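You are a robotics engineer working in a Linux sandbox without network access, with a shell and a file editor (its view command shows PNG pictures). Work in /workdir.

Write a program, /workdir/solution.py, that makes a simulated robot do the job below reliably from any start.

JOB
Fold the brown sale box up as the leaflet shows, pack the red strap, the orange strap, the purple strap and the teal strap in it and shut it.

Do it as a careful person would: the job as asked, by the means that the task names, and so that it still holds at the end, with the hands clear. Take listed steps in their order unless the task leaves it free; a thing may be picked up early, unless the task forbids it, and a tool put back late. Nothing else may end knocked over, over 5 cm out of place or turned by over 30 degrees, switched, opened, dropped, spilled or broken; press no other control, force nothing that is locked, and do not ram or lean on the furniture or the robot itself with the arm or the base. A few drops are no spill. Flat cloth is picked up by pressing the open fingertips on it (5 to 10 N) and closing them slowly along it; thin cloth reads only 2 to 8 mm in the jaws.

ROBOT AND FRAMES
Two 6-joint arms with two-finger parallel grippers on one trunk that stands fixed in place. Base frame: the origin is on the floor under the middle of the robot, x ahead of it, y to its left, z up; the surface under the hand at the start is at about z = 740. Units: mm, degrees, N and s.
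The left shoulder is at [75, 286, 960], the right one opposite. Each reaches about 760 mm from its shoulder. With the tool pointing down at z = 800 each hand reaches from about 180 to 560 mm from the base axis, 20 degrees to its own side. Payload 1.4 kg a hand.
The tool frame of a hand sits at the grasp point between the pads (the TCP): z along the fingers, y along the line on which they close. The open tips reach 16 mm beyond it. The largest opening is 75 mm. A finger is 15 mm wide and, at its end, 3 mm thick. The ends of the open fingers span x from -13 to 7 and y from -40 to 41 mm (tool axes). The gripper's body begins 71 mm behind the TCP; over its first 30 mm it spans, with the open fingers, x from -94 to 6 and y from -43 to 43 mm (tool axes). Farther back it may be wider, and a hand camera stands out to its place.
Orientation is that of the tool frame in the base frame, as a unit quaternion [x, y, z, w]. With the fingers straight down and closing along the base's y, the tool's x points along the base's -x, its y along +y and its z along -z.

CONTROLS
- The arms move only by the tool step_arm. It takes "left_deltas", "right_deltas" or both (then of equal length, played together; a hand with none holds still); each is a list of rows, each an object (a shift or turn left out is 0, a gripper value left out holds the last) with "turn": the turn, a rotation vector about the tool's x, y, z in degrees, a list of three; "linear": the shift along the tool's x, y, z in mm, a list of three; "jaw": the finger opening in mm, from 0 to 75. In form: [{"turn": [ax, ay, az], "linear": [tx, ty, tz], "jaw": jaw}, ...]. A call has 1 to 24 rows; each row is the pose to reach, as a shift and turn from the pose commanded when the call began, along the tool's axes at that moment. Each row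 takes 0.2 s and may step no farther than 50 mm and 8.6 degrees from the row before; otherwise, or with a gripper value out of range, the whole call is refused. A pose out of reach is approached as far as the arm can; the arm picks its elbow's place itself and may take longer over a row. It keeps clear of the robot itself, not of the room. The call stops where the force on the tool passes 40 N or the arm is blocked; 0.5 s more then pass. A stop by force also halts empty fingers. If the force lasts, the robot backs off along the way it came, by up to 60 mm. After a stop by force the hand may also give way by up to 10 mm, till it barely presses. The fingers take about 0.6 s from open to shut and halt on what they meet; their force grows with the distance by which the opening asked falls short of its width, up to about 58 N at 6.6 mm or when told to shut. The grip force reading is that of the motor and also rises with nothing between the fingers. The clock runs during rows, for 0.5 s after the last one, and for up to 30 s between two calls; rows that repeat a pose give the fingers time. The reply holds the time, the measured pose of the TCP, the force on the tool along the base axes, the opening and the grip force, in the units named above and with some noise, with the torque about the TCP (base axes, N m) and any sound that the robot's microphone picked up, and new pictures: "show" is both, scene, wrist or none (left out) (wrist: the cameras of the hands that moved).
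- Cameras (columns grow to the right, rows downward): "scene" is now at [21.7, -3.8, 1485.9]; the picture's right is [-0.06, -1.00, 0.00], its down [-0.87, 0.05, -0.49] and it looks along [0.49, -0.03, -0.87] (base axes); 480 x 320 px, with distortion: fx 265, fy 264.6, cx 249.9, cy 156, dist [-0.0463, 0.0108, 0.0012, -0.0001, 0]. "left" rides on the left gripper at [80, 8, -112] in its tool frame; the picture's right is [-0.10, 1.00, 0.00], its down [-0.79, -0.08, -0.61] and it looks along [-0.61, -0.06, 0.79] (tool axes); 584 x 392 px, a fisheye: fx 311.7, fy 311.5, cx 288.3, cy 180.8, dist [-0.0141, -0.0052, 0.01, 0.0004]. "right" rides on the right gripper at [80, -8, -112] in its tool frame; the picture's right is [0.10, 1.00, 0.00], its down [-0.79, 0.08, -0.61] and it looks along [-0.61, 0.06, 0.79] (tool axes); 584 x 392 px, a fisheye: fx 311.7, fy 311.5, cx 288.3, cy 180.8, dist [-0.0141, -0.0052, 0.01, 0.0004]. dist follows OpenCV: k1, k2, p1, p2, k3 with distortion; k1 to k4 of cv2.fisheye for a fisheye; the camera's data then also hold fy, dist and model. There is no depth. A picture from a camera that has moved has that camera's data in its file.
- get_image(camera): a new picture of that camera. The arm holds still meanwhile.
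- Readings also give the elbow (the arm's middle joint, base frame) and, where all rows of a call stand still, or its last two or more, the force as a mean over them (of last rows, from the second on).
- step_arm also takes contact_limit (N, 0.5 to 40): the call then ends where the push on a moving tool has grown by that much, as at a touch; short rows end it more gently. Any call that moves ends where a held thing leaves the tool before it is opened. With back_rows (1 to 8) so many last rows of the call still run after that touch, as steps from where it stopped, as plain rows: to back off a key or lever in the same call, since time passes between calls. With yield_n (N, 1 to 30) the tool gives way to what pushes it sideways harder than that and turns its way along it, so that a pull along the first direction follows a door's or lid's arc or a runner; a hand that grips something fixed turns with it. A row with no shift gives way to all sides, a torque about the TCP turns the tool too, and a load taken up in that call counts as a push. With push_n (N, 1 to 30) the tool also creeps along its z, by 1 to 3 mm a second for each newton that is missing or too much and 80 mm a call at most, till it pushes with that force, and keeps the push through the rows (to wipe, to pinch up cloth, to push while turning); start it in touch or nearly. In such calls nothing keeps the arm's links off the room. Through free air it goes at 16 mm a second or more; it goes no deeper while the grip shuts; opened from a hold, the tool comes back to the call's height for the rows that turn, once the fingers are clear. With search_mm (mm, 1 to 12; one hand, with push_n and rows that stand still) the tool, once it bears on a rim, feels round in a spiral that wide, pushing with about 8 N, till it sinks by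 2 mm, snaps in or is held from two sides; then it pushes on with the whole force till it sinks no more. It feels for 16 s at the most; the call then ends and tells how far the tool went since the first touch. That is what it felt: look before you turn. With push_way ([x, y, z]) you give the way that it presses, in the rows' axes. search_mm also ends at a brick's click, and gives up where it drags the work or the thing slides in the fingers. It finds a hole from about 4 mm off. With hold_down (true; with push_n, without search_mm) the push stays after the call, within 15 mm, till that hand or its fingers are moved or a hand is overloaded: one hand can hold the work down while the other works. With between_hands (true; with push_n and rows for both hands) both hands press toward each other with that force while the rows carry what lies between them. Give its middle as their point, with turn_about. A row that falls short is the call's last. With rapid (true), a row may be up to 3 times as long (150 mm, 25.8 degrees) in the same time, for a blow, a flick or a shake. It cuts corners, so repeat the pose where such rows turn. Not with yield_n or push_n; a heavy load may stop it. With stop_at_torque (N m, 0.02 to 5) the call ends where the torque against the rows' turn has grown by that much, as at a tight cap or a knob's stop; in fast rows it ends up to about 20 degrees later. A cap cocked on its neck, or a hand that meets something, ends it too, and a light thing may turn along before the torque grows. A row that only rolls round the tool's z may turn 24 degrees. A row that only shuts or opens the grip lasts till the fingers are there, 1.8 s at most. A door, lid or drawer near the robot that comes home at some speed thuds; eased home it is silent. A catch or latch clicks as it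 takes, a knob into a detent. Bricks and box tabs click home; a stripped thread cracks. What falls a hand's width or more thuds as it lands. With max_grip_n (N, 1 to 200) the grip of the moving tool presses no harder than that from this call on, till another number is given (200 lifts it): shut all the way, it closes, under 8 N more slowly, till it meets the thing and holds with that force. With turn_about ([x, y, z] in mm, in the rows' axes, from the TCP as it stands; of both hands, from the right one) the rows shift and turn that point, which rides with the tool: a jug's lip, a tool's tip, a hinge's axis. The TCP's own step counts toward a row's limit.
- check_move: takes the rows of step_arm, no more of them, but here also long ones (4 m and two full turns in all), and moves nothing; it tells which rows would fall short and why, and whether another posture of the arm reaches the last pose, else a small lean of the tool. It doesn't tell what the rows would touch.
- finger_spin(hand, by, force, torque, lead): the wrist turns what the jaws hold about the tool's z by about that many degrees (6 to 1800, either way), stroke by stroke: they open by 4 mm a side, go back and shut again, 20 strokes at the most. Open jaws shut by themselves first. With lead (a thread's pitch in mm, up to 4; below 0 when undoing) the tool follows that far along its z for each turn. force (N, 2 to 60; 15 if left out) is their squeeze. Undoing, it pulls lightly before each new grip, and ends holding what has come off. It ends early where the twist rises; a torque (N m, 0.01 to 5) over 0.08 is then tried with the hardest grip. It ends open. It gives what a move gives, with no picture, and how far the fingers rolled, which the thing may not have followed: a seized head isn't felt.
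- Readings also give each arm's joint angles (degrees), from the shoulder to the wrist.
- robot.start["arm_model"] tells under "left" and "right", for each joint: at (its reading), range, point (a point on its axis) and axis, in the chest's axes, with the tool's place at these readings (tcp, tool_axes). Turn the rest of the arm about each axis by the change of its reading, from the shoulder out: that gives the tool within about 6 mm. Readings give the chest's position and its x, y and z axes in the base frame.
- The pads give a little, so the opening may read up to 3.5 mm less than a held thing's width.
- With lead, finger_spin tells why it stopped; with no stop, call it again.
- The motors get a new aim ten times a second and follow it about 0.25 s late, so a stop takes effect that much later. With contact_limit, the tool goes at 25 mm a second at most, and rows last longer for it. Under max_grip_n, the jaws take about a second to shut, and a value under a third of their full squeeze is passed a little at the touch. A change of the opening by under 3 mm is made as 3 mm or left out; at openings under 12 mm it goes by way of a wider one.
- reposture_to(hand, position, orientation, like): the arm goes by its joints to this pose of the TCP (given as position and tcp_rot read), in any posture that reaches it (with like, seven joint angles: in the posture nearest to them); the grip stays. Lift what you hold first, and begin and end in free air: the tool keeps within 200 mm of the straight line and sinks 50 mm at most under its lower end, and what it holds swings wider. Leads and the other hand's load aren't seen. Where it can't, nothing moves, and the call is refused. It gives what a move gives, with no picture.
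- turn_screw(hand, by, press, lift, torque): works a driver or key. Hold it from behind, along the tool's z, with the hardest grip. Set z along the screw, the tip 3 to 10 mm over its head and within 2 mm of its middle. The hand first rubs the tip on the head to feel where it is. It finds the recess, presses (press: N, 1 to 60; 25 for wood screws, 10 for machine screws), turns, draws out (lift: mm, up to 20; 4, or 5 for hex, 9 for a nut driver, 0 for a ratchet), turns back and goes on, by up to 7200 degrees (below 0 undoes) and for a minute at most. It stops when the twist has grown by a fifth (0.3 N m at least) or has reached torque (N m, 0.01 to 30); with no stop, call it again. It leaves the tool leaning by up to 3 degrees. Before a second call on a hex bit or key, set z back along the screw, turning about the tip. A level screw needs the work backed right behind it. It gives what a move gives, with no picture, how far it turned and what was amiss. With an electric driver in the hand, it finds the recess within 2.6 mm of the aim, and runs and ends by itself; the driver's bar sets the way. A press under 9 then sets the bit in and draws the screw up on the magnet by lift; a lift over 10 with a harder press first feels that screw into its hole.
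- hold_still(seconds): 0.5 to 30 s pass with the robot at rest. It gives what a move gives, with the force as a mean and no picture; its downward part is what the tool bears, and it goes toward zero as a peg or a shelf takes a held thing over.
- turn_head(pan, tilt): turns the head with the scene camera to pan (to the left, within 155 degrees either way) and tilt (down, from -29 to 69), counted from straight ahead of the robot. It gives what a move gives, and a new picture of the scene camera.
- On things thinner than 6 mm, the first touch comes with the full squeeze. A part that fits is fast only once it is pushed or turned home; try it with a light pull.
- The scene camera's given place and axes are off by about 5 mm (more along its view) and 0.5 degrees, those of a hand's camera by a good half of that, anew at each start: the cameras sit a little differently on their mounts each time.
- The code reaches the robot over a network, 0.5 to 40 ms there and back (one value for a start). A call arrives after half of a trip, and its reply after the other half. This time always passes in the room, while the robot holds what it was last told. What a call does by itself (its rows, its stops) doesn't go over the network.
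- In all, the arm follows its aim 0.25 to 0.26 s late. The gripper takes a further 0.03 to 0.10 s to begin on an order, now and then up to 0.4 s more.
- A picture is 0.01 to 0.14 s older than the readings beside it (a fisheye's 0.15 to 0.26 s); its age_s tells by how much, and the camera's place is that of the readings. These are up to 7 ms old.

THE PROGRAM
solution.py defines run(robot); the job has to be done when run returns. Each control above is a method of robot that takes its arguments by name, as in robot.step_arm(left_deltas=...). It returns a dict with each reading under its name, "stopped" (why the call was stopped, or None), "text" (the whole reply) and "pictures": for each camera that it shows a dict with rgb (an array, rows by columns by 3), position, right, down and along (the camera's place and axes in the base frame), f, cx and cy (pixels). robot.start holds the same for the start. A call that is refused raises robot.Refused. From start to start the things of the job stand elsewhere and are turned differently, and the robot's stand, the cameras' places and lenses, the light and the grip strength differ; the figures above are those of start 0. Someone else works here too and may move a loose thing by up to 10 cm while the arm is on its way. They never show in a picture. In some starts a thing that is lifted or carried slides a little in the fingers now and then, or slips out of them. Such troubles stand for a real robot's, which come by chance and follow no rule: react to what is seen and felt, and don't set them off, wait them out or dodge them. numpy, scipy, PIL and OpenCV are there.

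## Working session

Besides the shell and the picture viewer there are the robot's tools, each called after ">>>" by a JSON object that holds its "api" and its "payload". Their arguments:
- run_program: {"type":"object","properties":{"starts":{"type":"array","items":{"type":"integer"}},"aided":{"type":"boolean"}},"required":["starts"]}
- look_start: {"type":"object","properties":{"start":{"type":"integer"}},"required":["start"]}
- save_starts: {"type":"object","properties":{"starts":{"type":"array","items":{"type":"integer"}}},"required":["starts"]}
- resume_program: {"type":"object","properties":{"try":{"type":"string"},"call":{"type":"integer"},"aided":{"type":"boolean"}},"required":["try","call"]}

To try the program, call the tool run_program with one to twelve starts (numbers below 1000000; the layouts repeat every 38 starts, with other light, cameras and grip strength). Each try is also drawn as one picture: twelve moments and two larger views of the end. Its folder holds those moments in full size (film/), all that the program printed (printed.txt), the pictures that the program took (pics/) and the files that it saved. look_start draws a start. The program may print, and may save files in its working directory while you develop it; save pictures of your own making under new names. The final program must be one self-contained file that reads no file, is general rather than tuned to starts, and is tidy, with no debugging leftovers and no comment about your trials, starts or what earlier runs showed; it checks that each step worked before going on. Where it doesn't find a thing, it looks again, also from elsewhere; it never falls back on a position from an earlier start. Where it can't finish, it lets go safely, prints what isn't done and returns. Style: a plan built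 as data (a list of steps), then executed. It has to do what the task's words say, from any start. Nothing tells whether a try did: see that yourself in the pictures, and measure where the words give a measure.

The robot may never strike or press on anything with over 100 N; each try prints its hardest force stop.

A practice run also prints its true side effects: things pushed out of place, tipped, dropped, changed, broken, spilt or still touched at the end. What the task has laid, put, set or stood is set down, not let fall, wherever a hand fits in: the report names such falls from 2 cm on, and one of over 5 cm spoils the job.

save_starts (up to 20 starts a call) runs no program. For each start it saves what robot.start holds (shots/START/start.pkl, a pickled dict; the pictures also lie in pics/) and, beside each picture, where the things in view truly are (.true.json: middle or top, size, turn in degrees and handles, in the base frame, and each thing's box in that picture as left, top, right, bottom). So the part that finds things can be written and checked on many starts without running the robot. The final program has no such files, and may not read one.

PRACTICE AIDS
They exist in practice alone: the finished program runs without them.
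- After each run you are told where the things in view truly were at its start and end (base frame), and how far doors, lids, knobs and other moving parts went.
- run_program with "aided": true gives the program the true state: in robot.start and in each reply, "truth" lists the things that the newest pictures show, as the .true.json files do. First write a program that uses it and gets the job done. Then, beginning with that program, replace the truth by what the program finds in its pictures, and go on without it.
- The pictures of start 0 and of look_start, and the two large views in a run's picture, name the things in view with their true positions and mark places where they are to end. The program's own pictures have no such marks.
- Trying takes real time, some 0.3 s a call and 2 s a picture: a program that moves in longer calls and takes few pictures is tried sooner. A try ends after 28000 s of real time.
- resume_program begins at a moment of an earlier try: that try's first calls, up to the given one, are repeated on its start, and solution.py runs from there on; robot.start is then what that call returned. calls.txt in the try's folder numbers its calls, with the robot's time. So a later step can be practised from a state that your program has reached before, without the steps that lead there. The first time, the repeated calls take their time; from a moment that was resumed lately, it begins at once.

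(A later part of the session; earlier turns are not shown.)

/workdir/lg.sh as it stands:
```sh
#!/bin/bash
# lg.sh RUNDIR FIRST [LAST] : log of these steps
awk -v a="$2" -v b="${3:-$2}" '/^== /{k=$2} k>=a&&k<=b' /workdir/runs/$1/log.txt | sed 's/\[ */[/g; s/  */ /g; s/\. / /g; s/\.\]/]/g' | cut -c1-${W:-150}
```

>>> {"api": "run_program", "payload": {"starts": [29,31,32,33,34,35,36,37], "aided": true}}

```text
start 29: the program ran to its end; ended at 1054 s after 561 calls; force stops 0; side effects: none; picture: runs/126_start29/film.png
truly, at the start (base frame, mm): brown sale box middle [331.0, 83.0, 741.0], turned -16.0 degrees; red strap middle [350.0, 471.0, 750.0], turned 143.0 degrees; brown sale box inside top [331.0, 85.0, 743.0], turned -16.0 degrees; orange strap middle [271.0, 446.0, 750.0], turned 96.0 degrees; purple strap middle [361.0, -335.0, 750.0], turned -135.0 degrees; teal strap middle [424.0, -236.0, 750.0], turned 80.0 degrees; brown sale box wall top middle [292.0, -50.0, 741.0], turned to -0.0 degrees (shut 90.0, open 0.0); brown sale box inner wall middle [284.0, -77.0, 741.0], turned to 0.0 degrees (shut 90.0, open 0.0); brown sale box front wall middle [300.0, -24.0, 741.0], turned to -0.0 degrees (shut 90.0, open 0.0); brown sale box left front ear middle [197.0, 5.0, 741.0], turned to -0.0 degrees (shut 90.0, open 0.0); brown sale box right front ear middle [401.0, -54.0, 741.0], turned to -0.0 degrees (shut 90.0, open 0.0); brown sale box left side middle [229.0, 113.0, 741.0], turned to 0.0 degrees (shut 90.0, open 0.0); brown sale box left lid wing middle [300.0, 322.0, 741.0], turned to 0.0 degrees (shut 90.0, open 0.0); brown sale box lid middle [391.0, 292.0, 741.0], turned to 0.0 degrees (shut 90.0, open 0.0); brown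 sale box left back ear middle [260.0, 219.0, 741.0], turned to 0.0 degrees (shut 90.0, open 0.0); brown sale box back wall middle [362.0, 190.0, 741.0], turned to -0.0 degrees (shut 90.0, open 0.0)
truly, at the end (base frame, mm): brown sale box middle [403.0, -33.0, 741.0], turned -5.0 degrees; red strap middle [432.0, -9.0, 753.0], turned 61.0 degrees; brown sale box inside top [403.0, -31.0, 743.0], turned -5.0 degrees; orange strap middle [373.0, 1.0, 753.0], turned 11.0 degrees; purple strap middle [429.0, -66.0, 753.0], turned -84.0 degrees; teal strap middle [366.0, -66.0, 753.0], turned 110.0 degrees; blue cable middle [319.0, -505.0, 743.0]; blue plug middle [414.0, -482.0, 747.0], turned -90.0 degrees; brown sale box left front ear middle [343.0, -111.0, 766.0], turned to 89.6 degrees (shut 90.0, open 0.0); brown sale box wall top middle [396.0, -116.0, 790.0], turned to 90.7 degrees (shut 90.0, open 0.0); brown sale box front wall middle [395.0, -119.0, 766.0], turned to 89.4 degrees (shut 90.0, open 0.0); brown sale box inner wall middle [396.0, -112.0, 766.0], turned to 88.4 degrees (shut 90.0, open 0.0); blue plug middle [420.0, -528.0, 747.0], turned -90.0 degrees; red cable middle [317.0, -594.0, 743.0]; brown sale box left back ear middle [357.0, 54.0, 766.0], turned to 93.2 degrees (shut 90.0, open 0.0); red plug middle [418.0, -572.0, 745.0], turned -90.0 degrees
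truly, parts that move: brown sale box wall top turns from 90 (shut) to 0 (open) degrees: -0 at the start, -0 to 96.8 on the way, 90.7 at the end; brown sale box inner wall turns from 90 (shut) to 0 (open) degrees: 0 at the start, 0 to 106.8 on the way, 88.4 at the end; brown sale box front wall turns from 90 (shut) to 0 (open) degrees: -0 at the start, -0.1 to 90.7 on the way, 89.4 at the end; brown sale box left front ear turns from 90 (shut) to 0 (open) degrees: -0 at the start, -31.9 to 172 on the way, 89.6 at the end; brown sale box right front ear turns from 90 (shut) to 0 (open) degrees: -0 at the start, -27.9 to 164 on the way, 89.6 at the end; brown sale box left side turns from 90 (shut) to 0 (open) degrees: 0 at the start, 0 to 150.2 on the way, 89.6 at the end; brown sale box left lid wing turns from 90 (shut) to 0 (open) degrees: 0 at the start, 0 to 104.7 on the way, 87.8 at the end; brown sale box lid turns from 90 (shut) to 0 (open) degrees: 0 at the start, -1.3 to 92.1 on the way, 92.1 at the end

start 31: the program ran to its end; ended at 1049 s after 543 calls; force stops 0; side effects: none; picture: runs/126_start31/film.png
truly, at the start (base frame, mm): brown sale box middle [485.0, -100.0, 741.0], turned -1.0 degrees; red strap middle [383.0, 271.0, 750.0], turned 176.0 degrees; brown sale box inside top [485.0, -98.0, 743.0], turned -1.0 degrees; orange strap middle [696.0, 256.0, 750.0], turned 11.0 degrees; purple strap middle [440.0, -399.0, 750.0], turned -123.0 degrees; teal strap middle [637.0, -362.0, 750.0], turned 23.0 degrees; brown sale box left front ear middle [377.0, -210.0, 741.0], turned to -0.0 degrees (shut 90.0, open 0.0); brown sale box left side middle [379.0, -98.0, 741.0], turned to 0.0 degrees (shut 90.0, open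 0.0); brown sale box left back ear middle [382.0, 13.0, 741.0], turned to 0.0 degrees (shut 90.0, open 0.0); brown sale box left lid wing middle [394.0, 123.0, 741.0], turned to 0.0 degrees (shut 90.0, open 0.0); brown sale box front wall middle [483.0, -211.0, 741.0], turned to -0.0 degrees (shut 90.0, open 0.0); brown sale box wall top middle [482.0, -239.0, 741.0], turned to -0.0 degrees (shut 90.0, open 0.0); brown sale box inner wall middle [481.0, -267.0, 741.0], turned to 0.0 degrees (shut 90.0, open 0.0); brown sale box lid middle [490.0, 117.0, 741.0], turned to 0.0 degrees (shut 90.0, open 0.0); brown sale box back wall middle [488.0, 11.0, 741.0], turned to -0.0 degrees (shut 90.0, open 0.0); brown sale box right front ear middle [589.0, -215.0, 741.0], turned to -0.0 degrees (shut 90.0, open 0.0)
truly, at the end (base frame, mm): brown sale box middle [406.0, -130.0, 741.0], turned 1.0 degrees; red strap middle [434.0, -99.0, 753.0], turned 147.0 degrees; brown sale box inside top [406.0, -129.0, 743.0], turned 1.0 degrees; orange strap middle [377.0, -97.0, 753.0], turned -30.0 degrees; purple strap middle [434.0, -161.0, 753.0], turned -62.0 degrees; brown sale box left front ear middle [355.0, -214.0, 766.0], turned to 89.6 degrees (shut 90.0, open 0.0); brown sale box wall top middle [408.0, -214.0, 791.0], turned to 90.3 degrees (shut 90.0, open 0.0); brown sale box front wall middle [408.0, -217.0, 766.0], turned to 89.4 degrees (shut 90.0, open 0.0); brown sale box inner wall middle [407.0, -210.0, 766.0], turned to 88.9 degrees (shut 90.0, open 0.0); brown sale box left side middle [325.0, -131.0, 766.0], turned to 89.6 degrees (shut 90.0, open 0.0); brown sale box left lid wing middle [329.0, -129.0, 768.0], turned to 87.8 degrees (shut 90.0, open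 0.0); brown sale box lid middle [406.0, -126.0, 787.0], turned to 92.0 degrees (shut 90.0, open 0.0); brown sale box left back ear middle [351.0, -49.0, 766.0], turned to 93.2 degrees (shut 90.0, open 0.0); brown sale box right lid wing middle [481.0, -127.0, 768.0], turned to 97.2 degrees (shut 90.0, open 0.0); brown sale box right side middle [488.0, -129.0, 766.0], turned to 89.5 degrees (shut 90.0, open 0.0); brown sale box back wall middle [405.0, -44.0, 766.0], turned to 90.4 degrees (shut 90.0, open 0.0)
truly, parts that move: brown sale box left front ear turns from 90 (shut) to 0 (open) degrees: -0 at the start, -33.8 to 167.1 on the way, 89.6 at the end; brown sale box left side turns from 90 (shut) to 0 (open) degrees: 0 at the start, 0 to 150.8 on the way, 89.6 at the end; brown sale box left back ear turns from 90 (shut) to 0 (open) degrees: 0 at the start, -34.1 to 172 on the way, 93.2 at the end; brown sale box left lid wing turns from 90 (shut) to 0 (open) degrees: 0 at the start, 0 to 106.8 on the way, 87.8 at the end; brown sale box front wall turns from 90 (shut) to 0 (open) degrees: -0 at the start, -0.1 to 91.1 on the way, 89.4 at the end; brown sale box wall top turns from 90 (shut) to 0 (open) degrees: -0 at the start, -0.1 to 96.9 on the way, 90.3 at the end; brown sale box inner wall turns from 90 (shut) to 0 (open) degrees: 0 at the start, 0 to 106.1 on the way, 88.9 at the end; brown sale box lid turns from 90 (shut) to 0 (open) degrees: 0 at the start, -0.7 to 92 on the way, 92 at the end
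Trouble in "pack the red strap": the red strap is not in the fingers

start 32: the program ran to its end; ended at 1094 s after 578 calls; force stops 0; side effects: none; picture: runs/126_start32/film.png
truly, at the start (base frame, mm): brown sale box middle [410.0, -61.0, 741.0], turned -5.0 degrees; red strap middle [320.0, 328.0, 750.0], turned -136.0 degrees; brown sale box inside top [410.0, -60.0, 743.0], turned -5.0 degrees; orange strap middle [418.0, 413.0, 750.0], turned -130.0 degrees; purple strap middle [426.0, -449.0, 750.0], turned -176.0 degrees; teal strap middle [396.0, -341.0, 750.0], turned 63.0 degrees; brown sale box left back ear middle [313.0, 58.0, 741.0], turned to 0.0 degrees (shut 90.0, open 0.0); brown sale box left lid wing middle [332.0, 166.0, 741.0], turned to 0.0 degrees (shut 90.0, open 0.0); blue cable middle [370.0, -555.0, 743.0]; brown sale box left side middle [304.0, -53.0, 741.0], turned to 0.0 degrees (shut 90.0, open 0.0); brown sale box back wall middle [419.0, 50.0, 741.0], turned to -0.0 degrees (shut 90.0, open 0.0); brown sale box lid middle [428.0, 155.0, 741.0], turned to 0.0 degrees (shut 90.0, open 0.0); red cable middle [367.0, -644.0, 743.0]; blue plug middle [465.0, -532.0, 747.0], turned -90.0 degrees; blue plug middle [471.0, -577.0, 747.0], turned -90.0 degrees; brown sale box lid flap middle [436.0, 256.0, 741.0], turned to 0.0 degrees (shut 90.0, open 0.0)
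truly, at the end (base frame, mm): brown sale box middle [401.0, -90.0, 741.0], turned -4.0 degrees; red strap middle [431.0, -61.0, 753.0], turned 166.0 degrees; brown sale box inside top [401.0, -88.0, 743.0], turned -4.0 degrees; orange strap middle [368.0, -55.0, 753.0], turned 164.0 degrees; teal strap middle [368.0, -119.0, 753.0], turned 111.0 degrees; brown sale box left front ear middle [344.0, -170.0, 766.0], turned to 89.6 degrees (shut 90.0, open 0.0); brown sale box wall top middle [396.0, -173.0, 790.0], turned to 90.6 degrees (shut 90.0, open 0.0); brown sale box front wall middle [396.0, -177.0, 766.0], turned to 89.4 degrees (shut 90.0, open 0.0); brown sale box inner wall middle [396.0, -169.0, 766.0], turned to 88.6 degrees (shut 90.0, open 0.0); brown sale box left side middle [320.0, -85.0, 766.0], turned to 89.6 degrees (shut 90.0, open 0.0); brown sale box left lid wing middle [324.0, -83.0, 768.0], turned to 87.8 degrees (shut 90.0, open 0.0); blue cable middle [370.0, -555.0, 743.0]; brown sale box lid middle [402.0, -85.0, 787.0], turned to 92.0 degrees (shut 90.0, open 0.0); blue plug middle [465.0, -532.0, 747.0], turned -90.0 degrees; brown sale box right lid wing middle [476.0, -92.0, 768.0], turned to 95.8 degrees (shut 90.0, open 0.0); brown sale box right side middle [483.0, -95.0, 766.0], turned to 89.5 degrees (shut 90.0, open 0.0)
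truly, parts that move: brown sale box left back ear turns from 90 (shut) to 0 (open) degrees: 0 at the start, -33.5 to 172 on the way, 93.6 at the end; brown sale box left lid wing turns from 90 (shut) to 0 (open) degrees: 0 at the start, 0 to 103.2 on the way, 87.8 at the end; brown sale box left side turns from 90 (shut) to 0 (open) degrees: 0 at the start, 0 to 150.6 on the way, 89.6 at the end; brown sale box back wall turns from 90 (shut) to 0 (open) degrees: -0 at the start, -0.2 to 38.5 on the way, 37.8 at the end; brown sale box lid turns from 90 (shut) to 0 (open) degrees: 0 at the start, -0.7 to 92 on the way, 92 at the end; brown sale box lid flap turns from 90 (shut) to 0 (open) degrees: 0 at the start, 0 to 172 on the way, 97.4 at the end; brown sale box left front ear turns from 90 (shut) to 0 (open) degrees: -0 at the start, -33.1 to 166.3 on the way, 89.6 at the end; brown sale box inner wall turns from 90 (shut) to 0 (open) degrees: 0 at the start, 0 to 106.6 on the way, 88.6 at the end

start 33: the program ran to its end; ended at 167 s after 139 calls; force stops 0; side effects: none; picture: runs/126_start33/film.png
truly, at the start (base frame, mm): brown sale box middle [490.0, 85.0, 741.0], turned 17.0 degrees; red strap middle [565.0, 443.0, 750.0], turned 90.0 degrees; brown sale box inside top [490.0, 87.0, 743.0], turned 17.0 degrees; orange strap middle [291.0, 370.0, 750.0], turned -16.0 degrees; purple strap middle [403.0, -241.0, 750.0], turned -143.0 degrees; teal strap middle [601.0, -218.0, 750.0], turned -158.0 degrees; brown sale box left lid wing middle [333.0, 267.0, 741.0], turned to 0.0 degrees (shut 90.0, open 0.0); brown sale box left back ear middle [356.0, 159.0, 741.0], turned to 0.0 degrees (shut 90.0, open 0.0); brown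 sale box lid middle [426.0, 293.0, 741.0], turned to 0.0 degrees (shut 90.0, open 0.0); brown sale box back wall middle [457.0, 191.0, 741.0], turned to -0.0 degrees (shut 90.0, open 0.0); brown sale box left front ear middle [422.0, -54.0, 741.0], turned to -0.0 degrees (shut 90.0, open 0.0); brown sale box left side middle [389.0, 54.0, 741.0], turned to 0.0 degrees (shut 90.0, open 0.0); brown sale box lid flap middle [395.0, 389.0, 741.0], turned to 0.0 degrees (shut 90.0, open 0.0); brown sale box right lid wing middle [516.0, 324.0, 741.0], turned to 0.0 degrees (shut 90.0, open 0.0); brown sale box right back ear middle [558.0, 222.0, 741.0], turned to 0.0 degrees (shut 90.0, open 0.0); brown sale box front wall middle [523.0, -21.0, 741.0], turned to -0.0 degrees (shut 90.0, open 0.0)
truly, at the end (base frame, mm): brown sale box middle [490.0, 85.0, 741.0], turned 17.0 degrees; red strap middle [565.0, 443.0, 750.0], turned 90.0 degrees; brown sale box inside top [490.0, 87.0, 743.0], turned 17.0 degrees; orange strap middle [278.0, 397.0, 750.0], turned -16.0 degrees; purple strap middle [403.0, -241.0, 750.0], turned -143.0 degrees; teal strap middle [601.0, -218.0, 750.0], turned -158.0 degrees; brown sale box lid flap middle [395.0, 389.0, 741.0], turned to 0.0 degrees (shut 90.0, open 0.0); brown sale box left lid wing middle [333.0, 267.0, 741.0], turned to 0.0 degrees (shut 90.0, open 0.0); brown sale box lid middle [426.0, 293.0, 741.0], turned to 0.0 degrees (shut 90.0, open 0.0); brown sale box right lid wing middle [516.0, 324.0, 741.0], turned to 0.0 degrees (shut 90.0, open 0.0); brown sale box left back ear middle [356.0, 159.0, 741.0], turned to 0.0 degrees (shut 90.0, open 0.0); brown sale box back wall middle [457.0, 191.0, 741.0], turned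 to -0.0 degrees (shut 90.0, open 0.0); blue cable middle [369.0, -505.0, 743.0]; brown sale box right back ear middle [558.0, 222.0, 741.0], turned to 0.0 degrees (shut 90.0, open 0.0); brown sale box left side middle [389.0, 54.0, 741.0], turned to 0.0 degrees (shut 90.0, open 0.0); blue plug middle [464.0, -482.0, 747.0], turned -90.0 degrees
truly, parts that move: brown sale box left lid wing turns from 90 (shut) to 0 (open) degrees: 0 at the start, 0 to 0 on the way, 0 at the end; brown sale box left back ear turns from 90 (shut) to 0 (open) degrees: 0 at the start, 0 to 0 on the way, 0 at the end; brown sale box lid turns from 90 (shut) to 0 (open) degrees: 0 at the start, 0 to 0 on the way, 0 at the end; brown sale box back wall turns from 90 (shut) to 0 (open) degrees: -0 at the start, -0 to -0 on the way, -0 at the end; brown sale box left front ear turns from 90 (shut) to 0 (open) degrees: -0 at the start, -0 to -0 on the way, -0 at the end; brown sale box left side turns from 90 (shut) to 0 (open) degrees: 0 at the start, 0 to 0 on the way, 0 at the end; brown sale box lid flap turns from 90 (shut) to 0 (open) degrees: 0 at the start, 0 to 0 on the way, 0 at the end; brown sale box right lid wing turns from 90 (shut) to 0 (open) degrees: 0 at the start, 0 to 0 on the way, 0 at the end
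Trouble in "move the straps out of the way": left hand out of reach, approached as far as the arm can: row 1 (row 1: the arm would meet the robot's body; short by 6.0 mm and 0.0 degrees)
Trouble in "move the straps out of the way": left hand out of reach, approached as far as the arm can: row 1 (row 1: the arm would meet the robot's body; short by 6.0 mm and 1.0 degrees)
Trouble in "move the straps out of the way": left hand out of reach, approached as far as the arm can: row 1 (row 1: the arm would meet the robot's body; short by 6.0 mm and 1.0 degrees)
Trouble in "move the straps out of the way": left hand out of reach, approached as far as the arm can: row 1 (row 1: the arm would meet the robot's body; short by 5.0 mm and 0.0 degrees)
Trouble in "move the straps out of the way": left hand out of reach, approached as far as the arm can: row 1 (row 1: the arm would meet the robot's body; short by 5.0 mm and 0.0 degrees)
Trouble in "move the straps out of the way": left hand out of reach, approached as far as the arm can: row 1 (row 1: the arm would meet the robot's body; short by 4.0 mm and 0.0 degrees)
Trouble in "move the straps out of the way": left hand out of reach, approached as far as the arm can: row 1 (row 1: the arm would meet the robot's body; short by 7.0 mm and 1.0 degrees)
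Trouble in "move the straps out of the way": left hand out of reach, approached as far as the arm can: row 2 (row 2: the arm would meet the robot's body; short by 14.0 mm and 0.0 degrees)
FAILED 1 move the straps out of the way

start 34: the program ran to its end; ended at 1057 s after 552 calls; force stops 0; side effects: none; picture: runs/126_start34/film.png
truly, at the start (base frame, mm): brown sale box middle [436.0, 66.0, 741.0], turned 36.0 degrees; red strap middle [419.0, 440.0, 750.0], turned 25.0 degrees; brown sale box inside top [435.0, 67.0, 743.0], turned 36.0 degrees; orange strap middle [506.0, 313.0, 750.0], turned 125.0 degrees; purple strap middle [455.0, -328.0, 750.0], turned -141.0 degrees; teal strap middle [591.0, -238.0, 750.0], turned 6.0 degrees; brown sale box lid middle [308.0, 241.0, 741.0], turned to -0.0 degrees (shut 90.0, open 0.0); brown sale box back wall middle [371.0, 156.0, 741.0], turned to -0.0 degrees (shut 90.0, open 0.0); brown sale box left front ear middle [417.0, -87.0, 741.0], turned to -0.0 degrees (shut 90.0, open 0.0); brown sale box right lid wing middle [384.0, 301.0, 741.0], turned to 0.0 degrees (shut 90.0, open 0.0); brown sale box left side middle [351.0, 3.0, 741.0], turned to 0.0 degrees (shut 90.0, open 0.0); brown sale box right back ear middle [457.0, 218.0, 741.0], turned to 0.0 degrees (shut 90.0, open 0.0); brown sale box left lid wing middle [229.0, 187.0, 741.0], turned to 0.0 degrees (shut 90.0, open 0.0); brown sale box left back ear middle [286.0, 93.0, 741.0], turned to 0.0 degrees (shut 90.0, open 0.0); brown sale box lid flap middle [248.0, 323.0, 741.0], turned to 0.0 degrees (shut 90.0, open 0.0); brown sale box front wall middle [502.0, -24.0, 741.0], turned to -0.0 degrees (shut 90.0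, open 0.0)
truly, at the end (base frame, mm): brown sale box middle [395.0, -80.0, 741.0], turned 0.0 degrees; red strap middle [422.0, -47.0, 753.0], turned -41.0 degrees; brown sale box inside top [395.0, -78.0, 743.0], turned 0.0 degrees; orange strap middle [362.0, -47.0, 753.0], turned 80.0 degrees; purple strap middle [422.0, -115.0, 753.0], turned -90.0 degrees; brown sale box left front ear middle [344.0, -164.0, 766.0], turned to 89.6 degrees (shut 90.0, open 0.0); brown sale box wall top middle [396.0, -163.0, 790.0], turned to 90.7 degrees (shut 90.0, open 0.0); brown sale box front wall middle [396.0, -167.0, 766.0], turned to 89.4 degrees (shut 90.0, open 0.0); brown sale box inner wall middle [396.0, -160.0, 766.0], turned to 88.5 degrees (shut 90.0, open 0.0); brown sale box left side middle [314.0, -81.0, 766.0], turned to 89.6 degrees (shut 90.0, open 0.0); brown sale box left lid wing middle [318.0, -78.0, 768.0], turned to 87.8 degrees (shut 90.0, open 0.0); blue cable middle [370.0, -555.0, 743.0]; brown sale box lid middle [395.0, -75.0, 787.0], turned to 92.0 degrees (shut 90.0, open 0.0); blue plug middle [465.0, -532.0, 747.0], turned -90.0 degrees; blue plug middle [471.0, -577.0, 747.0], turned -90.0 degrees; red cable middle [367.0, -644.0, 743.0]
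truly, parts that move: brown sale box lid turns from 90 (shut) to 0 (open) degrees: -0 at the start, -0.8 to 92 on the way, 92 at the end; brown sale box back wall turns from 90 (shut) to 0 (open) degrees: -0 at the start, -0.2 to 38.6 on the way, 37.5 at the end; brown sale box left front ear turns from 90 (shut) to 0 (open) degrees: -0 at the start, -30.7 to 165.8 on the way, 89.6 at the end; brown sale box right lid wing turns from 90 (shut) to 0 (open) degrees: 0 at the start, 0 to 170.6 on the way, 94.4 at the end; brown sale box left side turns from 90 (shut) to 0 (open) degrees: 0 at the start, 0 to 149.8 on the way, 89.6 at the end; brown sale box right back ear turns from 90 (shut) to 0 (open) degrees: 0 at the start, -27.7 to 162.6 on the way, 87.5 at the end; brown sale box left lid wing turns from 90 (shut) to 0 (open) degrees: 0 at the start, 0 to 96.7 on the way, 87.8 at the end; brown sale box left back ear turns from 90 (shut) to 0 (open) degrees: 0 at the start, -31 to 172 on the way, 92.9 at the end
Trouble in "pack the purple strap": the purple strap is not in the fingers
Trouble in "pack the purple strap": the purple strap is not in the fingers
Trouble in "pack the purple strap": the purple strap is not in the fingers

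start 35: the program ran to its end; ended at 1074 s after 586 calls; force stops 0; side effects: none; picture: runs/126_start35/film.png
truly, at the start (base frame, mm): brown sale box middle [359.0, -207.0, 741.0], turned -24.0 degrees; red strap middle [407.0, 330.0, 750.0], turned -36.0 degrees; brown sale box inside top [359.0, -205.0, 743.0], turned -24.0 degrees; orange strap middle [370.0, 227.0, 750.0], turned 174.0 degrees; purple strap middle [328.0, -476.0, 750.0], turned 69.0 degrees; teal strap middle [503.0, -508.0, 750.0], turned -18.0 degrees; brown sale box left lid wing middle [361.0, 34.0, 741.0], turned to 0.0 degrees (shut 90.0, open 0.0); brown sale box left back ear middle [307.0, -62.0, 741.0], turned to 0.0 degrees (shut 90.0, open 0.0); brown sale box front wall middle [313.0, -308.0, 741.0], turned to -0.0 degrees (shut 90.0, open 0.0); brown sale box lid middle [447.0, -8.0, 741.0], turned to 0.0 degrees (shut 90.0, open 0.0); brown sale box wall top middle [302.0, -334.0, 741.0], turned to -0.0 degrees (shut 90.0, open 0.0); brown sale box left front ear middle [216.0, -266.0, 741.0], turned to -0.0 degrees (shut 90.0, open 0.0); brown sale box back wall middle [404.0, -105.0, 741.0], turned to -0.0 degrees (shut 90.0, open 0.0); brown sale box inner wall middle [291.0, -359.0, 741.0], turned to 0.0 degrees (shut 90.0, open 0.0); brown sale box left side middle [262.0, -163.0, 741.0], turned to 0.0 degrees (shut 90.0, open 0.0); brown sale box lid flap middle [489.0, 84.0, 741.0], turned to 0.0 degrees (shut 90.0, open 0.0)
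truly, at the end (base frame, mm): brown sale box middle [393.0, -127.0, 741.0], turned -1.0 degrees; red strap middle [421.0, -94.0, 753.0], turned -82.0 degrees; brown sale box inside top [393.0, -125.0, 743.0], turned -1.0 degrees; orange strap middle [361.0, -95.0, 753.0], turned 141.0 degrees; purple strap middle [421.0, -157.0, 753.0], turned 146.0 degrees; brown sale box left front ear middle [340.0, -210.0, 766.0], turned to 89.6 degrees (shut 90.0, open 0.0); brown sale box wall top middle [392.0, -210.0, 790.0], turned to 90.6 degrees (shut 90.0, open 0.0); brown sale box front wall middle [392.0, -214.0, 766.0], turned to 89.4 degrees (shut 90.0, open 0.0); brown sale box inner wall middle [392.0, -207.0, 766.0], turned to 88.6 degrees (shut 90.0, open 0.0); brown sale box left side middle [312.0, -126.0, 766.0], turned to 89.5 degrees (shut 90.0, open 0.0); brown sale box left lid wing middle [316.0, -124.0, 768.0], turned to 87.8 degrees (shut 90.0, open 0.0); brown sale box lid middle [393.0, -122.0, 787.0], turned to 92.1 degrees (shut 90.0, open 0.0); brown sale box left back ear middle [340.0, -44.0, 766.0], turned to 91.5 degrees (shut 90.0, open 0.0); brown sale box right lid wing middle [468.0, -126.0, 768.0], turned to 96.2 degrees (shut 90.0, open 0.0); brown sale box right side middle [475.0, -128.0, 766.0], turned to 89.5 degrees (shut 90.0, open 0.0); brown sale box back wall middle [394.0, -41.0, 766.0], turned to 90.4 degrees (shut 90.0, open 0.0)
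truly, parts that move: brown sale box left lid wing turns from 90 (shut) to 0 (open) degrees: 0 at the start, 0 to 88.3 on the way, 87.8 at the end; brown sale box left back ear turns from 90 (shut) to 0 (open) degrees: 0 at the start, -34.6 to 172 on the way, 91.5 at the end; brown sale box front wall turns from 90 (shut) to 0 (open) degrees: -0 at the start, -0.1 to 90.6 on the way, 89.4 at the end; brown sale box lid turns from 90 (shut) to 0 (open) degrees: 0 at the start, -0.6 to 92.1 on the way, 92.1 at the end; brown sale box wall top turns from 90 (shut) to 0 (open) degrees: -0 at the start, -0 to 95.8 on the way, 90.6 at the end; brown sale box left front ear turns from 90 (shut) to 0 (open) degrees: -0 at the start, -34.2 to 165.4 on the way, 89.6 at the end; brown sale box back wall turns from 90 (shut) to 0 (open) degrees: -0 at the start, -0.1 to 90.4 on the way, 90.4 at the end; brown sale box inner wall turns from 90 (shut) to 0 (open) degrees: 0 at the start, 0 to 106.6 on the way, 88.6 at the end

start 36: the program ran to its end; ended at 1156 s after 613 calls; force stops 0; side effects: none; picture: runs/126_start36/film.png
truly, at the start (base frame, mm): brown sale box middle [417.0, -153.0, 741.0], turned 19.0 degrees; red strap middle [427.0, 251.0, 750.0], turned -110.0 degrees; brown sale box inside top [417.0, -152.0, 743.0], turned 19.0 degrees; orange strap middle [621.0, 327.0, 750.0], turned 2.0 degrees; purple strap middle [359.0, -444.0, 750.0], turned -159.0 degrees; teal strap middle [463.0, -429.0, 750.0], turned 27.0 degrees; brown sale box left lid wing middle [256.0, 25.0, 741.0], turned to 0.0 degrees (shut 90.0, open 0.0); brown sale box lid middle [348.0, 53.0, 741.0], turned to -0.0 degrees (shut 90.0, open 0.0);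 brown sale box left front ear middle [353.0, -294.0, 741.0], turned to -0.0 degrees (shut 90.0, open 0.0); brown sale box lid flap middle [316.0, 149.0, 741.0], turned to 0.0 degrees (shut 90.0, open 0.0); brown sale box left back ear middle [282.0, -82.0, 741.0], turned to 0.0 degrees (shut 90.0, open 0.0); brown sale box left side middle [317.0, -187.0, 741.0], turned to 0.0 degrees (shut 90.0, open 0.0); brown sale box back wall middle [382.0, -48.0, 741.0], turned to -0.0 degrees (shut 90.0, open 0.0); brown sale box front wall middle [453.0, -259.0, 741.0], turned to -0.0 degrees (shut 90.0, open 0.0); brown sale box wall top middle [462.0, -285.0, 741.0], turned to -0.0 degrees (shut 90.0, open 0.0); brown sale box right lid wing middle [438.0, 86.0, 741.0], turned to 0.0 degrees (shut 90.0, open 0.0)
truly, at the end (base frame, mm): brown sale box middle [403.0, -128.0, 741.0], turned -4.0 degrees; red strap middle [428.0, -97.0, 753.0], turned -151.0 degrees; brown sale box inside top [404.0, -127.0, 743.0], turned -4.0 degrees; orange strap middle [373.0, -96.0, 753.0], turned -50.0 degrees; purple strap middle [427.0, -161.0, 753.0], turned -91.0 degrees; brown sale box left front ear middle [345.0, -208.0, 766.0], turned to 89.6 degrees (shut 90.0, open 0.0); brown sale box wall top middle [397.0, -212.0, 791.0], turned to 90.5 degrees (shut 90.0, open 0.0); brown sale box front wall middle [397.0, -215.0, 766.0], turned to 89.4 degrees (shut 90.0, open 0.0); brown sale box inner wall middle [398.0, -208.0, 766.0], turned to 88.7 degrees (shut 90.0, open 0.0); brown sale box left side middle [322.0, -122.0, 766.0], turned to 89.6 degrees (shut 90.0, open 0.0); brown sale box left lid wing middle [326.0, -120.0, 768.0], turned to 87.8 degrees (shut 90.0, open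 0.0); brown sale box lid middle [404.0, -124.0, 787.0], turned to 92.0 degrees (shut 90.0, open 0.0); brown sale box right lid wing middle [479.0, -132.0, 768.0], turned to 95.5 degrees (shut 90.0, open 0.0); brown sale box left back ear middle [355.0, -43.0, 766.0], turned to 93.1 degrees (shut 90.0, open 0.0); brown sale box right side middle [485.0, -134.0, 766.0], turned to 89.5 degrees (shut 90.0, open 0.0); brown sale box back wall middle [410.0, -42.0, 766.0], turned to 90.4 degrees (shut 90.0, open 0.0)
truly, parts that move: brown sale box left lid wing turns from 90 (shut) to 0 (open) degrees: 0 at the start, 0 to 93.3 on the way, 87.8 at the end; brown sale box lid turns from 90 (shut) to 0 (open) degrees: -0 at the start, -3.9 to 92 on the way, 92 at the end; brown sale box left front ear turns from 90 (shut) to 0 (open) degrees: -0 at the start, -33.9 to 165.3 on the way, 89.6 at the end; brown sale box lid flap turns from 90 (shut) to 0 (open) degrees: 0 at the start, 0 to 172 on the way, 98 at the end; brown sale box left back ear turns from 90 (shut) to 0 (open) degrees: 0 at the start, -34.3 to 172 on the way, 93.1 at the end; brown sale box left side turns from 90 (shut) to 0 (open) degrees: 0 at the start, 0 to 150.8 on the way, 89.6 at the end; brown sale box back wall turns from 90 (shut) to 0 (open) degrees: -0 at the start, -0.6 to 90.4 on the way, 90.4 at the end; brown sale box front wall turns from 90 (shut) to 0 (open) degrees: -0 at the start, -0.1 to 90.7 on the way, 89.4 at the end

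start 37: the program ran to its end; ended at 853 s after 470 calls; force stops 0; side effects: sale box is still touched; picture: runs/126_start37/film.png
truly, at the start (base frame, mm): brown sale box middle [364.0, -117.0, 741.0], turned 6.0 degrees; red strap middle [320.0, 326.0, 750.0], turned -91.0 degrees; brown sale box inside top [364.0, -115.0, 743.0], turned 6.0 degrees; orange strap middle [523.0, 296.0, 750.0], turned -63.0 degrees; purple strap middle [385.0, -386.0, 750.0], turned 156.0 degrees; teal strap middle [530.0, -378.0, 750.0], turned 23.0 degrees; brown sale box inner wall middle [382.0, -283.0, 741.0], turned to -0.0 degrees (shut 90.0, open 0.0); brown sale box wall top middle [379.0, -255.0, 741.0], turned to -0.0 degrees (shut 90.0, open 0.0); brown sale box front wall middle [376.0, -228.0, 741.0], turned to -0.0 degrees (shut 90.0, open 0.0); brown sale box left front ear middle [271.0, -240.0, 741.0], turned to -0.0 degrees (shut 90.0, open 0.0); brown sale box right front ear middle [482.0, -218.0, 741.0], turned to -0.0 degrees (shut 90.0, open 0.0); brown sale box left lid wing middle [246.0, 92.0, 741.0], turned to 0.0 degrees (shut 90.0, open 0.0); brown sale box left back ear middle [247.0, -18.0, 741.0], turned to 0.0 degrees (shut 90.0, open 0.0); brown sale box lid middle [341.0, 99.0, 741.0], turned to 0.0 degrees (shut 90.0, open 0.0); brown sale box back wall middle [353.0, -6.0, 741.0], turned to -0.0 degrees (shut 90.0, open 0.0); brown sale box lid flap middle [331.0, 200.0, 741.0], turned to 0.0 degrees (shut 90.0, open 0.0)
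truly, at the end (base frame, mm): brown sale box middle [390.0, -124.0, 741.0], turned -1.0 degrees; brown sale box inside top [390.0, -122.0, 743.0], turned -1.0 degrees; orange strap middle [523.0, 296.0, 750.0], turned -63.0 degrees; purple strap middle [315.0, -387.0, 750.0], turned 153.0 degrees; teal strap middle [530.0, -378.0, 750.0], turned 23.0 degrees; brown sale box inner wall middle [389.0, -207.0, 798.0], turned to 2.2 degrees (shut 90.0, open 0.0); brown sale box wall top middle [388.0, -231.0, 786.0], turned to 91.6 degrees (shut 90.0, open 0.0); brown sale box back wall middle [392.0, -12.0, 742.0], turned to 0.0 degrees (shut 90.0, open 0.0); brown sale box left back ear middle [329.0, -38.0, 774.0], turned to 87.6 degrees (shut 90.0, open 0.0); brown sale box right back ear middle [456.0, -41.0, 774.0], turned to 88.7 degrees (shut 90.0, open 0.0); brown sale box front wall middle [389.0, -222.0, 763.0], turned to 60.5 degrees (shut 90.0, open 0.0); brown sale box right front ear middle [452.0, -202.0, 774.0], turned to 101.8 degrees (shut 90.0, open 0.0); brown sale box left side middle [301.0, -122.0, 765.0], turned to 71.0 degrees (shut 90.0, open 0.0); brown sale box left front ear middle [327.0, -200.0, 774.0], turned to 100.5 degrees (shut 90.0, open 0.0); brown sale box right side middle [481.0, -125.0, 765.0], turned to 69.6 degrees (shut 90.0, open 0.0); brown sale box lid middle [394.0, 94.0, 742.0], turned to -0.0 degrees (shut 90.0, open 0.0)
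truly, parts that move: brown sale box inner wall turns from 90 (shut) to 0 (open) degrees: -0 at the start, -15.4 to 40.7 on the way, 2.2 at the end; brown sale box wall top turns from 90 (shut) to 0 (open) degrees: -0 at the start, -0 to 162 on the way, 91.6 at the end; brown sale box front wall turns from 90 (shut) to 0 (open) degrees: -0 at the start, -0.1 to 108.2 on the way, 60.5 at the end; brown sale box left front ear turns from 90 (shut) to 0 (open) degrees: -0 at the start, -30.5 to 171.4 on the way, 100.5 at the end; brown sale box right front ear turns from 90 (shut) to 0 (open) degrees: -0 at the start, -28.6 to 171.3 on the way, 101.8 at the end; brown sale box left lid wing turns from 90 (shut) to 0 (open) degrees: 0 at the start, 0 to 0.1 on the way, 0.1 at the end; brown sale box left back ear turns from 90 (shut) to 0 (open) degrees: 0 at the start, -30.8 to 172 on the way, 87.6 at the end; brown sale box lid turns from 90 (shut) to 0 (open) degrees: 0 at the start, 0 to 0.7 on the way, -0 at the end
Trouble in "crease the top of the front wall": left hand out of reach, approached as far as the arm can: row 5 (row 5: the arm would meet the other arm; short by 5.0 mm and 0.0 degrees)
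Trouble in "crease the top of the front wall": left hand out of reach, approached as far as the arm can: row 1 (row 1: the arm would meet the other arm; short by 3.0 mm and 0.0 degrees)
Trouble in "roll the front wall over the ears and lock it": the box is not where it was
Trouble in "roll the front wall over the ears and lock it": the box is not where it was
Trouble in "roll the front wall over the ears and lock it": the box is not where it was
Trouble in "roll the front wall over the ears and lock it": the box is not where it was
Trouble in "roll the front wall over the ears and lock it": the box is not where it was
Trouble in "roll the front wall over the ears and lock it": the box is not where it was
Trouble in "roll the front wall over the ears and lock it": the box is not where it was
Trouble in "roll the front wall over the ears and lock it": the box is not where it was
FAILED 12 roll the front wall over the ears and lock it
```

```bash
cd /workdir && W=230 ./lg.sh 126_start33 1 | head -60; grep -n "reach" runs/126_start33/calls.txt | head; sed -n 25,50p runs/126_start33/calls.txt | cut -c1-200
```

```text
== 1 move the straps out of the way | call 24 t43 edge 256.0 end 571.0 work [397 -39 0]
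 chk left hand would fall short: row 4 (row 4: the arm would meet the robot's body; short by 28.0 mm and 0.0 degrees; no clear posture reaches the last pose from here; it does with the tool turned by [-12.0, 8.0, -2.0] degrees abo
 chk left hand would fall short: row 4 (row 4: the arm would meet the robot's body; short by 52.0 mm and 0.0 degrees; no clear posture reaches the last pose from here; it does with the tool turned by [-23.0, 17.0, -7.0] degrees ab
 strap orange l [277.6 400.4] plane[-1 -0.6] ([278.0, 397.0, 750.0], 0)
 chk left hand would fall short: row 4 (row 4: the arm would meet the robot's body; short by 34.0 mm and 0.0 degrees; no clear posture reaches the last pose from here; it does with the tool turned by [-5.0, 14.0, 0.0] degrees abou
 strap orange l [277.2 400.1] plane[-1.1 -0.4] ([278.0, 397.0, 750.0], 0)
 chk left hand would fall short: row 4 (row 4: the arm would meet the robot's body; short by 34.0 mm and 0.0 degrees; no clear posture reaches the last pose from here; it does with the tool turned by [-5.0, 14.0, 0.0] degrees abou
 !! left hand OOR: row 1 (row 1: the arm would meet the robot's body; short by 6.0 mm and 0.0 degrees)
Trouble in "move the straps out of the way": left hand out of reach, approached as far as the arm can: row 1 (row 1: the arm would meet the robot's body; short by 6.0 mm and 0.0 degrees)
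 v7 s 0.99 box [492.4 85.1 17.6] err [2.4 0.1 0.6] 
 strap orange s [277.4 394.9] ([278.0, 397.0, 750.0], 0)
 chk left hand would fall short: row 4 (row 4: the arm would meet the robot's body; short by 34.0 mm and 0.0 degrees; no clear posture reaches the last pose from here; it does with the tool turned by [-5.0, 14.0, 0.0] degrees abou
 strap orange l [276.9 400.1] plane[-0.8 -0.5] ([278.0, 397.0, 750.0], 0)
 chk left hand would fall short: row 4 (row 4: the arm would meet the robot's body; short by 34.0 mm and 0.0 degrees; no clear posture reaches the last pose from here; it does with the tool turned by [-5.0, 14.0, 0.0] degrees abou
 !! left hand OOR: row 1 (row 1: the arm would meet the robot's body; short by 6.0 mm and 1.0 degrees)
Trouble in "move the straps out of the way": left hand out of reach, approached as far as the arm can: row 1 (row 1: the arm would meet the robot's body; short by 6.0 mm and 1.0 degrees)
 v8 s 0.99 box [492.5 85.1 17.7] err [2.5 0.1 0.7] 
 strap orange s [277.4 394.9] ([278.0, 397.0, 750.0], 0)
 chk left hand would fall short: row 4 (row 4: the arm would meet the robot's body; short by 34.0 mm and 0.0 degrees; no clear posture reaches the last pose from here; it does with the tool turned by [-5.0, 14.0, 0.0] degrees abou
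 strap orange l [276.9 400.1] plane[-0.8 -0.5] ([278.0, 397.0, 750.0], 0)
 chk left hand would fall short: row 4 (row 4: the arm would meet the robot's body; short by 34.0 mm and 0.0 degrees; no clear posture reaches the last pose from here; it does with the tool turned by [-5.0, 14.0, 0.0] degrees abou
 !! left hand OOR: row 1 (row 1: the arm would meet the robot's body; short by 6.0 mm and 1.0 degrees)
Trouble in "move the straps out of the way": left hand out of reach, approached as far as the arm can: row 1 (row 1: the arm would meet the robot's body; short by 6.0 mm and 1.0 degrees)
 v9 s 0.99 box [492.5 85.2 17.7] err [2.5 0.2 0.7] 
 strap orange s [278 394.6] ([278.0, 397.0, 750.0], 0)
 chk left hand would fall short: row 4 (row 4: the arm would meet the robot's body; short by 34.0 mm and 0.0 degrees; no clear posture reaches the last pose from here; it does with the tool turned by [-5.0, 14.0, 0.0] degrees abou
 strap orange l [279.6 400.5] plane[-3.3 -1.3] ([278.0, 397.0, 750.0], 0)
 chk left hand would fall short: row 4 (row 4: the arm would meet the robot's body; short by 33.0 mm and 0.0 degrees; no clear posture reaches the last pose from here; it does with the tool turned by [-5.0, 14.0, 0.0] degrees abou
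 chk left hand would fall short: row 4 (row 4: the arm would meet the robot's body; short by 51.0 mm and 0.0 degrees; no clear posture reaches the last pose from here; it does with the tool turned by [-10.0, 28.0, 1.0] degrees abo
 !! left hand OOR: row 1 (row 1: the arm would meet the robot's body; short by 5.0 mm and 0.0 degrees)
Trouble in "move the straps out of the way": left hand out of reach, approached as far as the arm can: row 1 (row 1: the arm would meet the robot's body; short by 5.0 mm and 0.0 degrees)
 v10 s 0.99 box [492.5 85.2 17.7] err [2.5 0.2 0.7] 
 strap orange s [278 394.6] ([278.0, 397.0, 750.0], 0)
 chk left hand would fall short: row 4 (row 4: the arm would meet the robot's body; short by 34.0 mm and 0.0 degrees; no clear posture reaches the last pose from here; it does with the tool turned by [-5.0, 14.0, 0.0] degrees abou
 strap orange l [276.9 400.1] plane[-0.8 -0.5] ([278.0, 397.0, 750.0], 0)
 chk left hand would fall short: row 4 (row 4: the arm would meet the robot's body; short by 34.0 mm and 0.0 degrees; no clear posture reaches the last pose from here; it does with the tool turned by [-5.0, 14.0, 0.0] degrees abou
 !! left hand OOR: row 1 (row 1: the arm would meet the robot's body; short by 5.0 mm and 0.0 degrees)
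Trouble in "move the straps out of the way": left hand out of reach, approached as far as the arm can: row 1 (row 1: the arm would meet the robot's body; short by 5.0 mm and 0.0 degrees)
 v11 s 0.99 box [492.5 85.2 17.7] err [2.5 0.2 0.7] 
 strap orange s [278 394.6] ([278.0, 397.0, 750.0], 0)
 chk left hand would fall short: row 4 (row 4: the arm would meet the robot's body; short by 34.0 mm and 0.0 degrees; no clear posture reaches the last pose from here; it does with the tool turned by [-5.0, 14.0, 0.0] degrees abou
 strap orange l [277.2 400.1] plane[-1.1 -0.5] ([278.0, 397.0, 750.0], 0)
 chk left hand would fall short: row 4 (row 4: the arm would meet the robot's body; short by 34.0 mm and 0.0 degrees; no clear posture reaches the last pose from here; it does with the tool turned by [-5.0, 14.0, 0.0] degrees abou
 !! left hand OOR: row 1 (row 1: the arm would meet the robot's body; short by 4.0 mm and 0.0 degrees)
Trouble in "move the straps out of the way": left hand out of reach, approached as far as the arm can: row 1 (row 1: the arm would meet the robot's body; short by 4.0 mm and 0.0 degrees)
 v12 s 0.99 box [492.5 85.1 17.7] err [2.5 0.1 0.7] 
 strap orange s [278 394.6] ([278.0, 397.0, 750.0], 0)
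 chk left hand would fall short: row 4 (row 4: the arm would meet the robot's body; short by 34.0 mm and 0.0 degrees; no clear posture reaches the last pose from here; it does with the tool turned by [-5.0, 14.0, 0.0] degrees abou
 strap orange l [276.9 400 ] plane[-0.9 -0.4] ([278.0, 397.0, 750.0], 0)
 chk left hand would fall short: row 4 (row 4: the arm would meet the robot's body; short by 34.0 mm and 0.0 degrees; no clear posture reaches the last pose from here; it does with the tool turned by [-5.0, 14.0, 0.0] degrees abou
 !! left hand OOR: row 1 (row 1: the arm would meet the robot's body; short by 7.0 mm and 1.0 degrees)
Trouble in "move the straps out of the way": left hand out of reach, approached as far as the arm can: row 1 (row 1: the arm would meet the robot's body; short by 7.0 mm and 1.0 degrees)
 v13 s 0.99 box [492.5 85.2 17.7] err [2.5 0.2 0.7] 
 strap orange s [278 394.6] ([278.0, 397.0, 750.0], 0)
 chk left hand would fall short: row 4 (row 4: the arm would meet the robot's body; short by 34.0 mm and 0.0 degrees; no clear posture reaches the last pose from here; it does with the tool turned by [-5.0, 14.0, 0.0] degrees abou
 strap orange l [276.9 400.1] plane[-0.3 -0.3] ([278.0, 397.0, 750.0], 0)
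 chk left hand would fall short: row 4 (row 4: the arm would meet the robot's body; short by 34.0 mm and 0.0 degrees; no clear posture reaches the last pose from here; it does with the tool turned by [-5.0, 14.0, 0.0] degrees abou
 !! left hand OOR: row 2 (row 2: the arm would meet the robot's body; short by 14.0 mm and 0.0 degrees)
Trouble in "move the straps out of the way": left hand out of reach, approached as far as the arm can: row 2 (row 2: the arm would meet the robot's body; short by 14.0 mm and 0.0 degrees)
FAILED 1 move the straps out of the way
25 43.9 s check_move
26 43.9 s check_move
27 46.6 s step_arm
28 46.6 s get_image
29 46.7 s check_move
30 48.3 s step_arm
31 48.3 s get_image
32 48.4 s check_move
33 49.9 s step_arm
34 51.1 s step_arm
35 51.8 s step_arm
36 52.5 s reposture_to
37 53.2 s reposture_to
38 54.4 s step_arm
39 58.5 s step_arm
40 59.6 s step_arm
41 59.6 s get_image
42 59.7 s get_image
43 59.9 s check_move
44 63.8 s step_arm
45 63.9 s get_image
46 64.0 s check_move
47 65.5 s step_arm
48 66.6 s step_arm
49 67.3 s step_arm
50 68.1 s reposture_to
```

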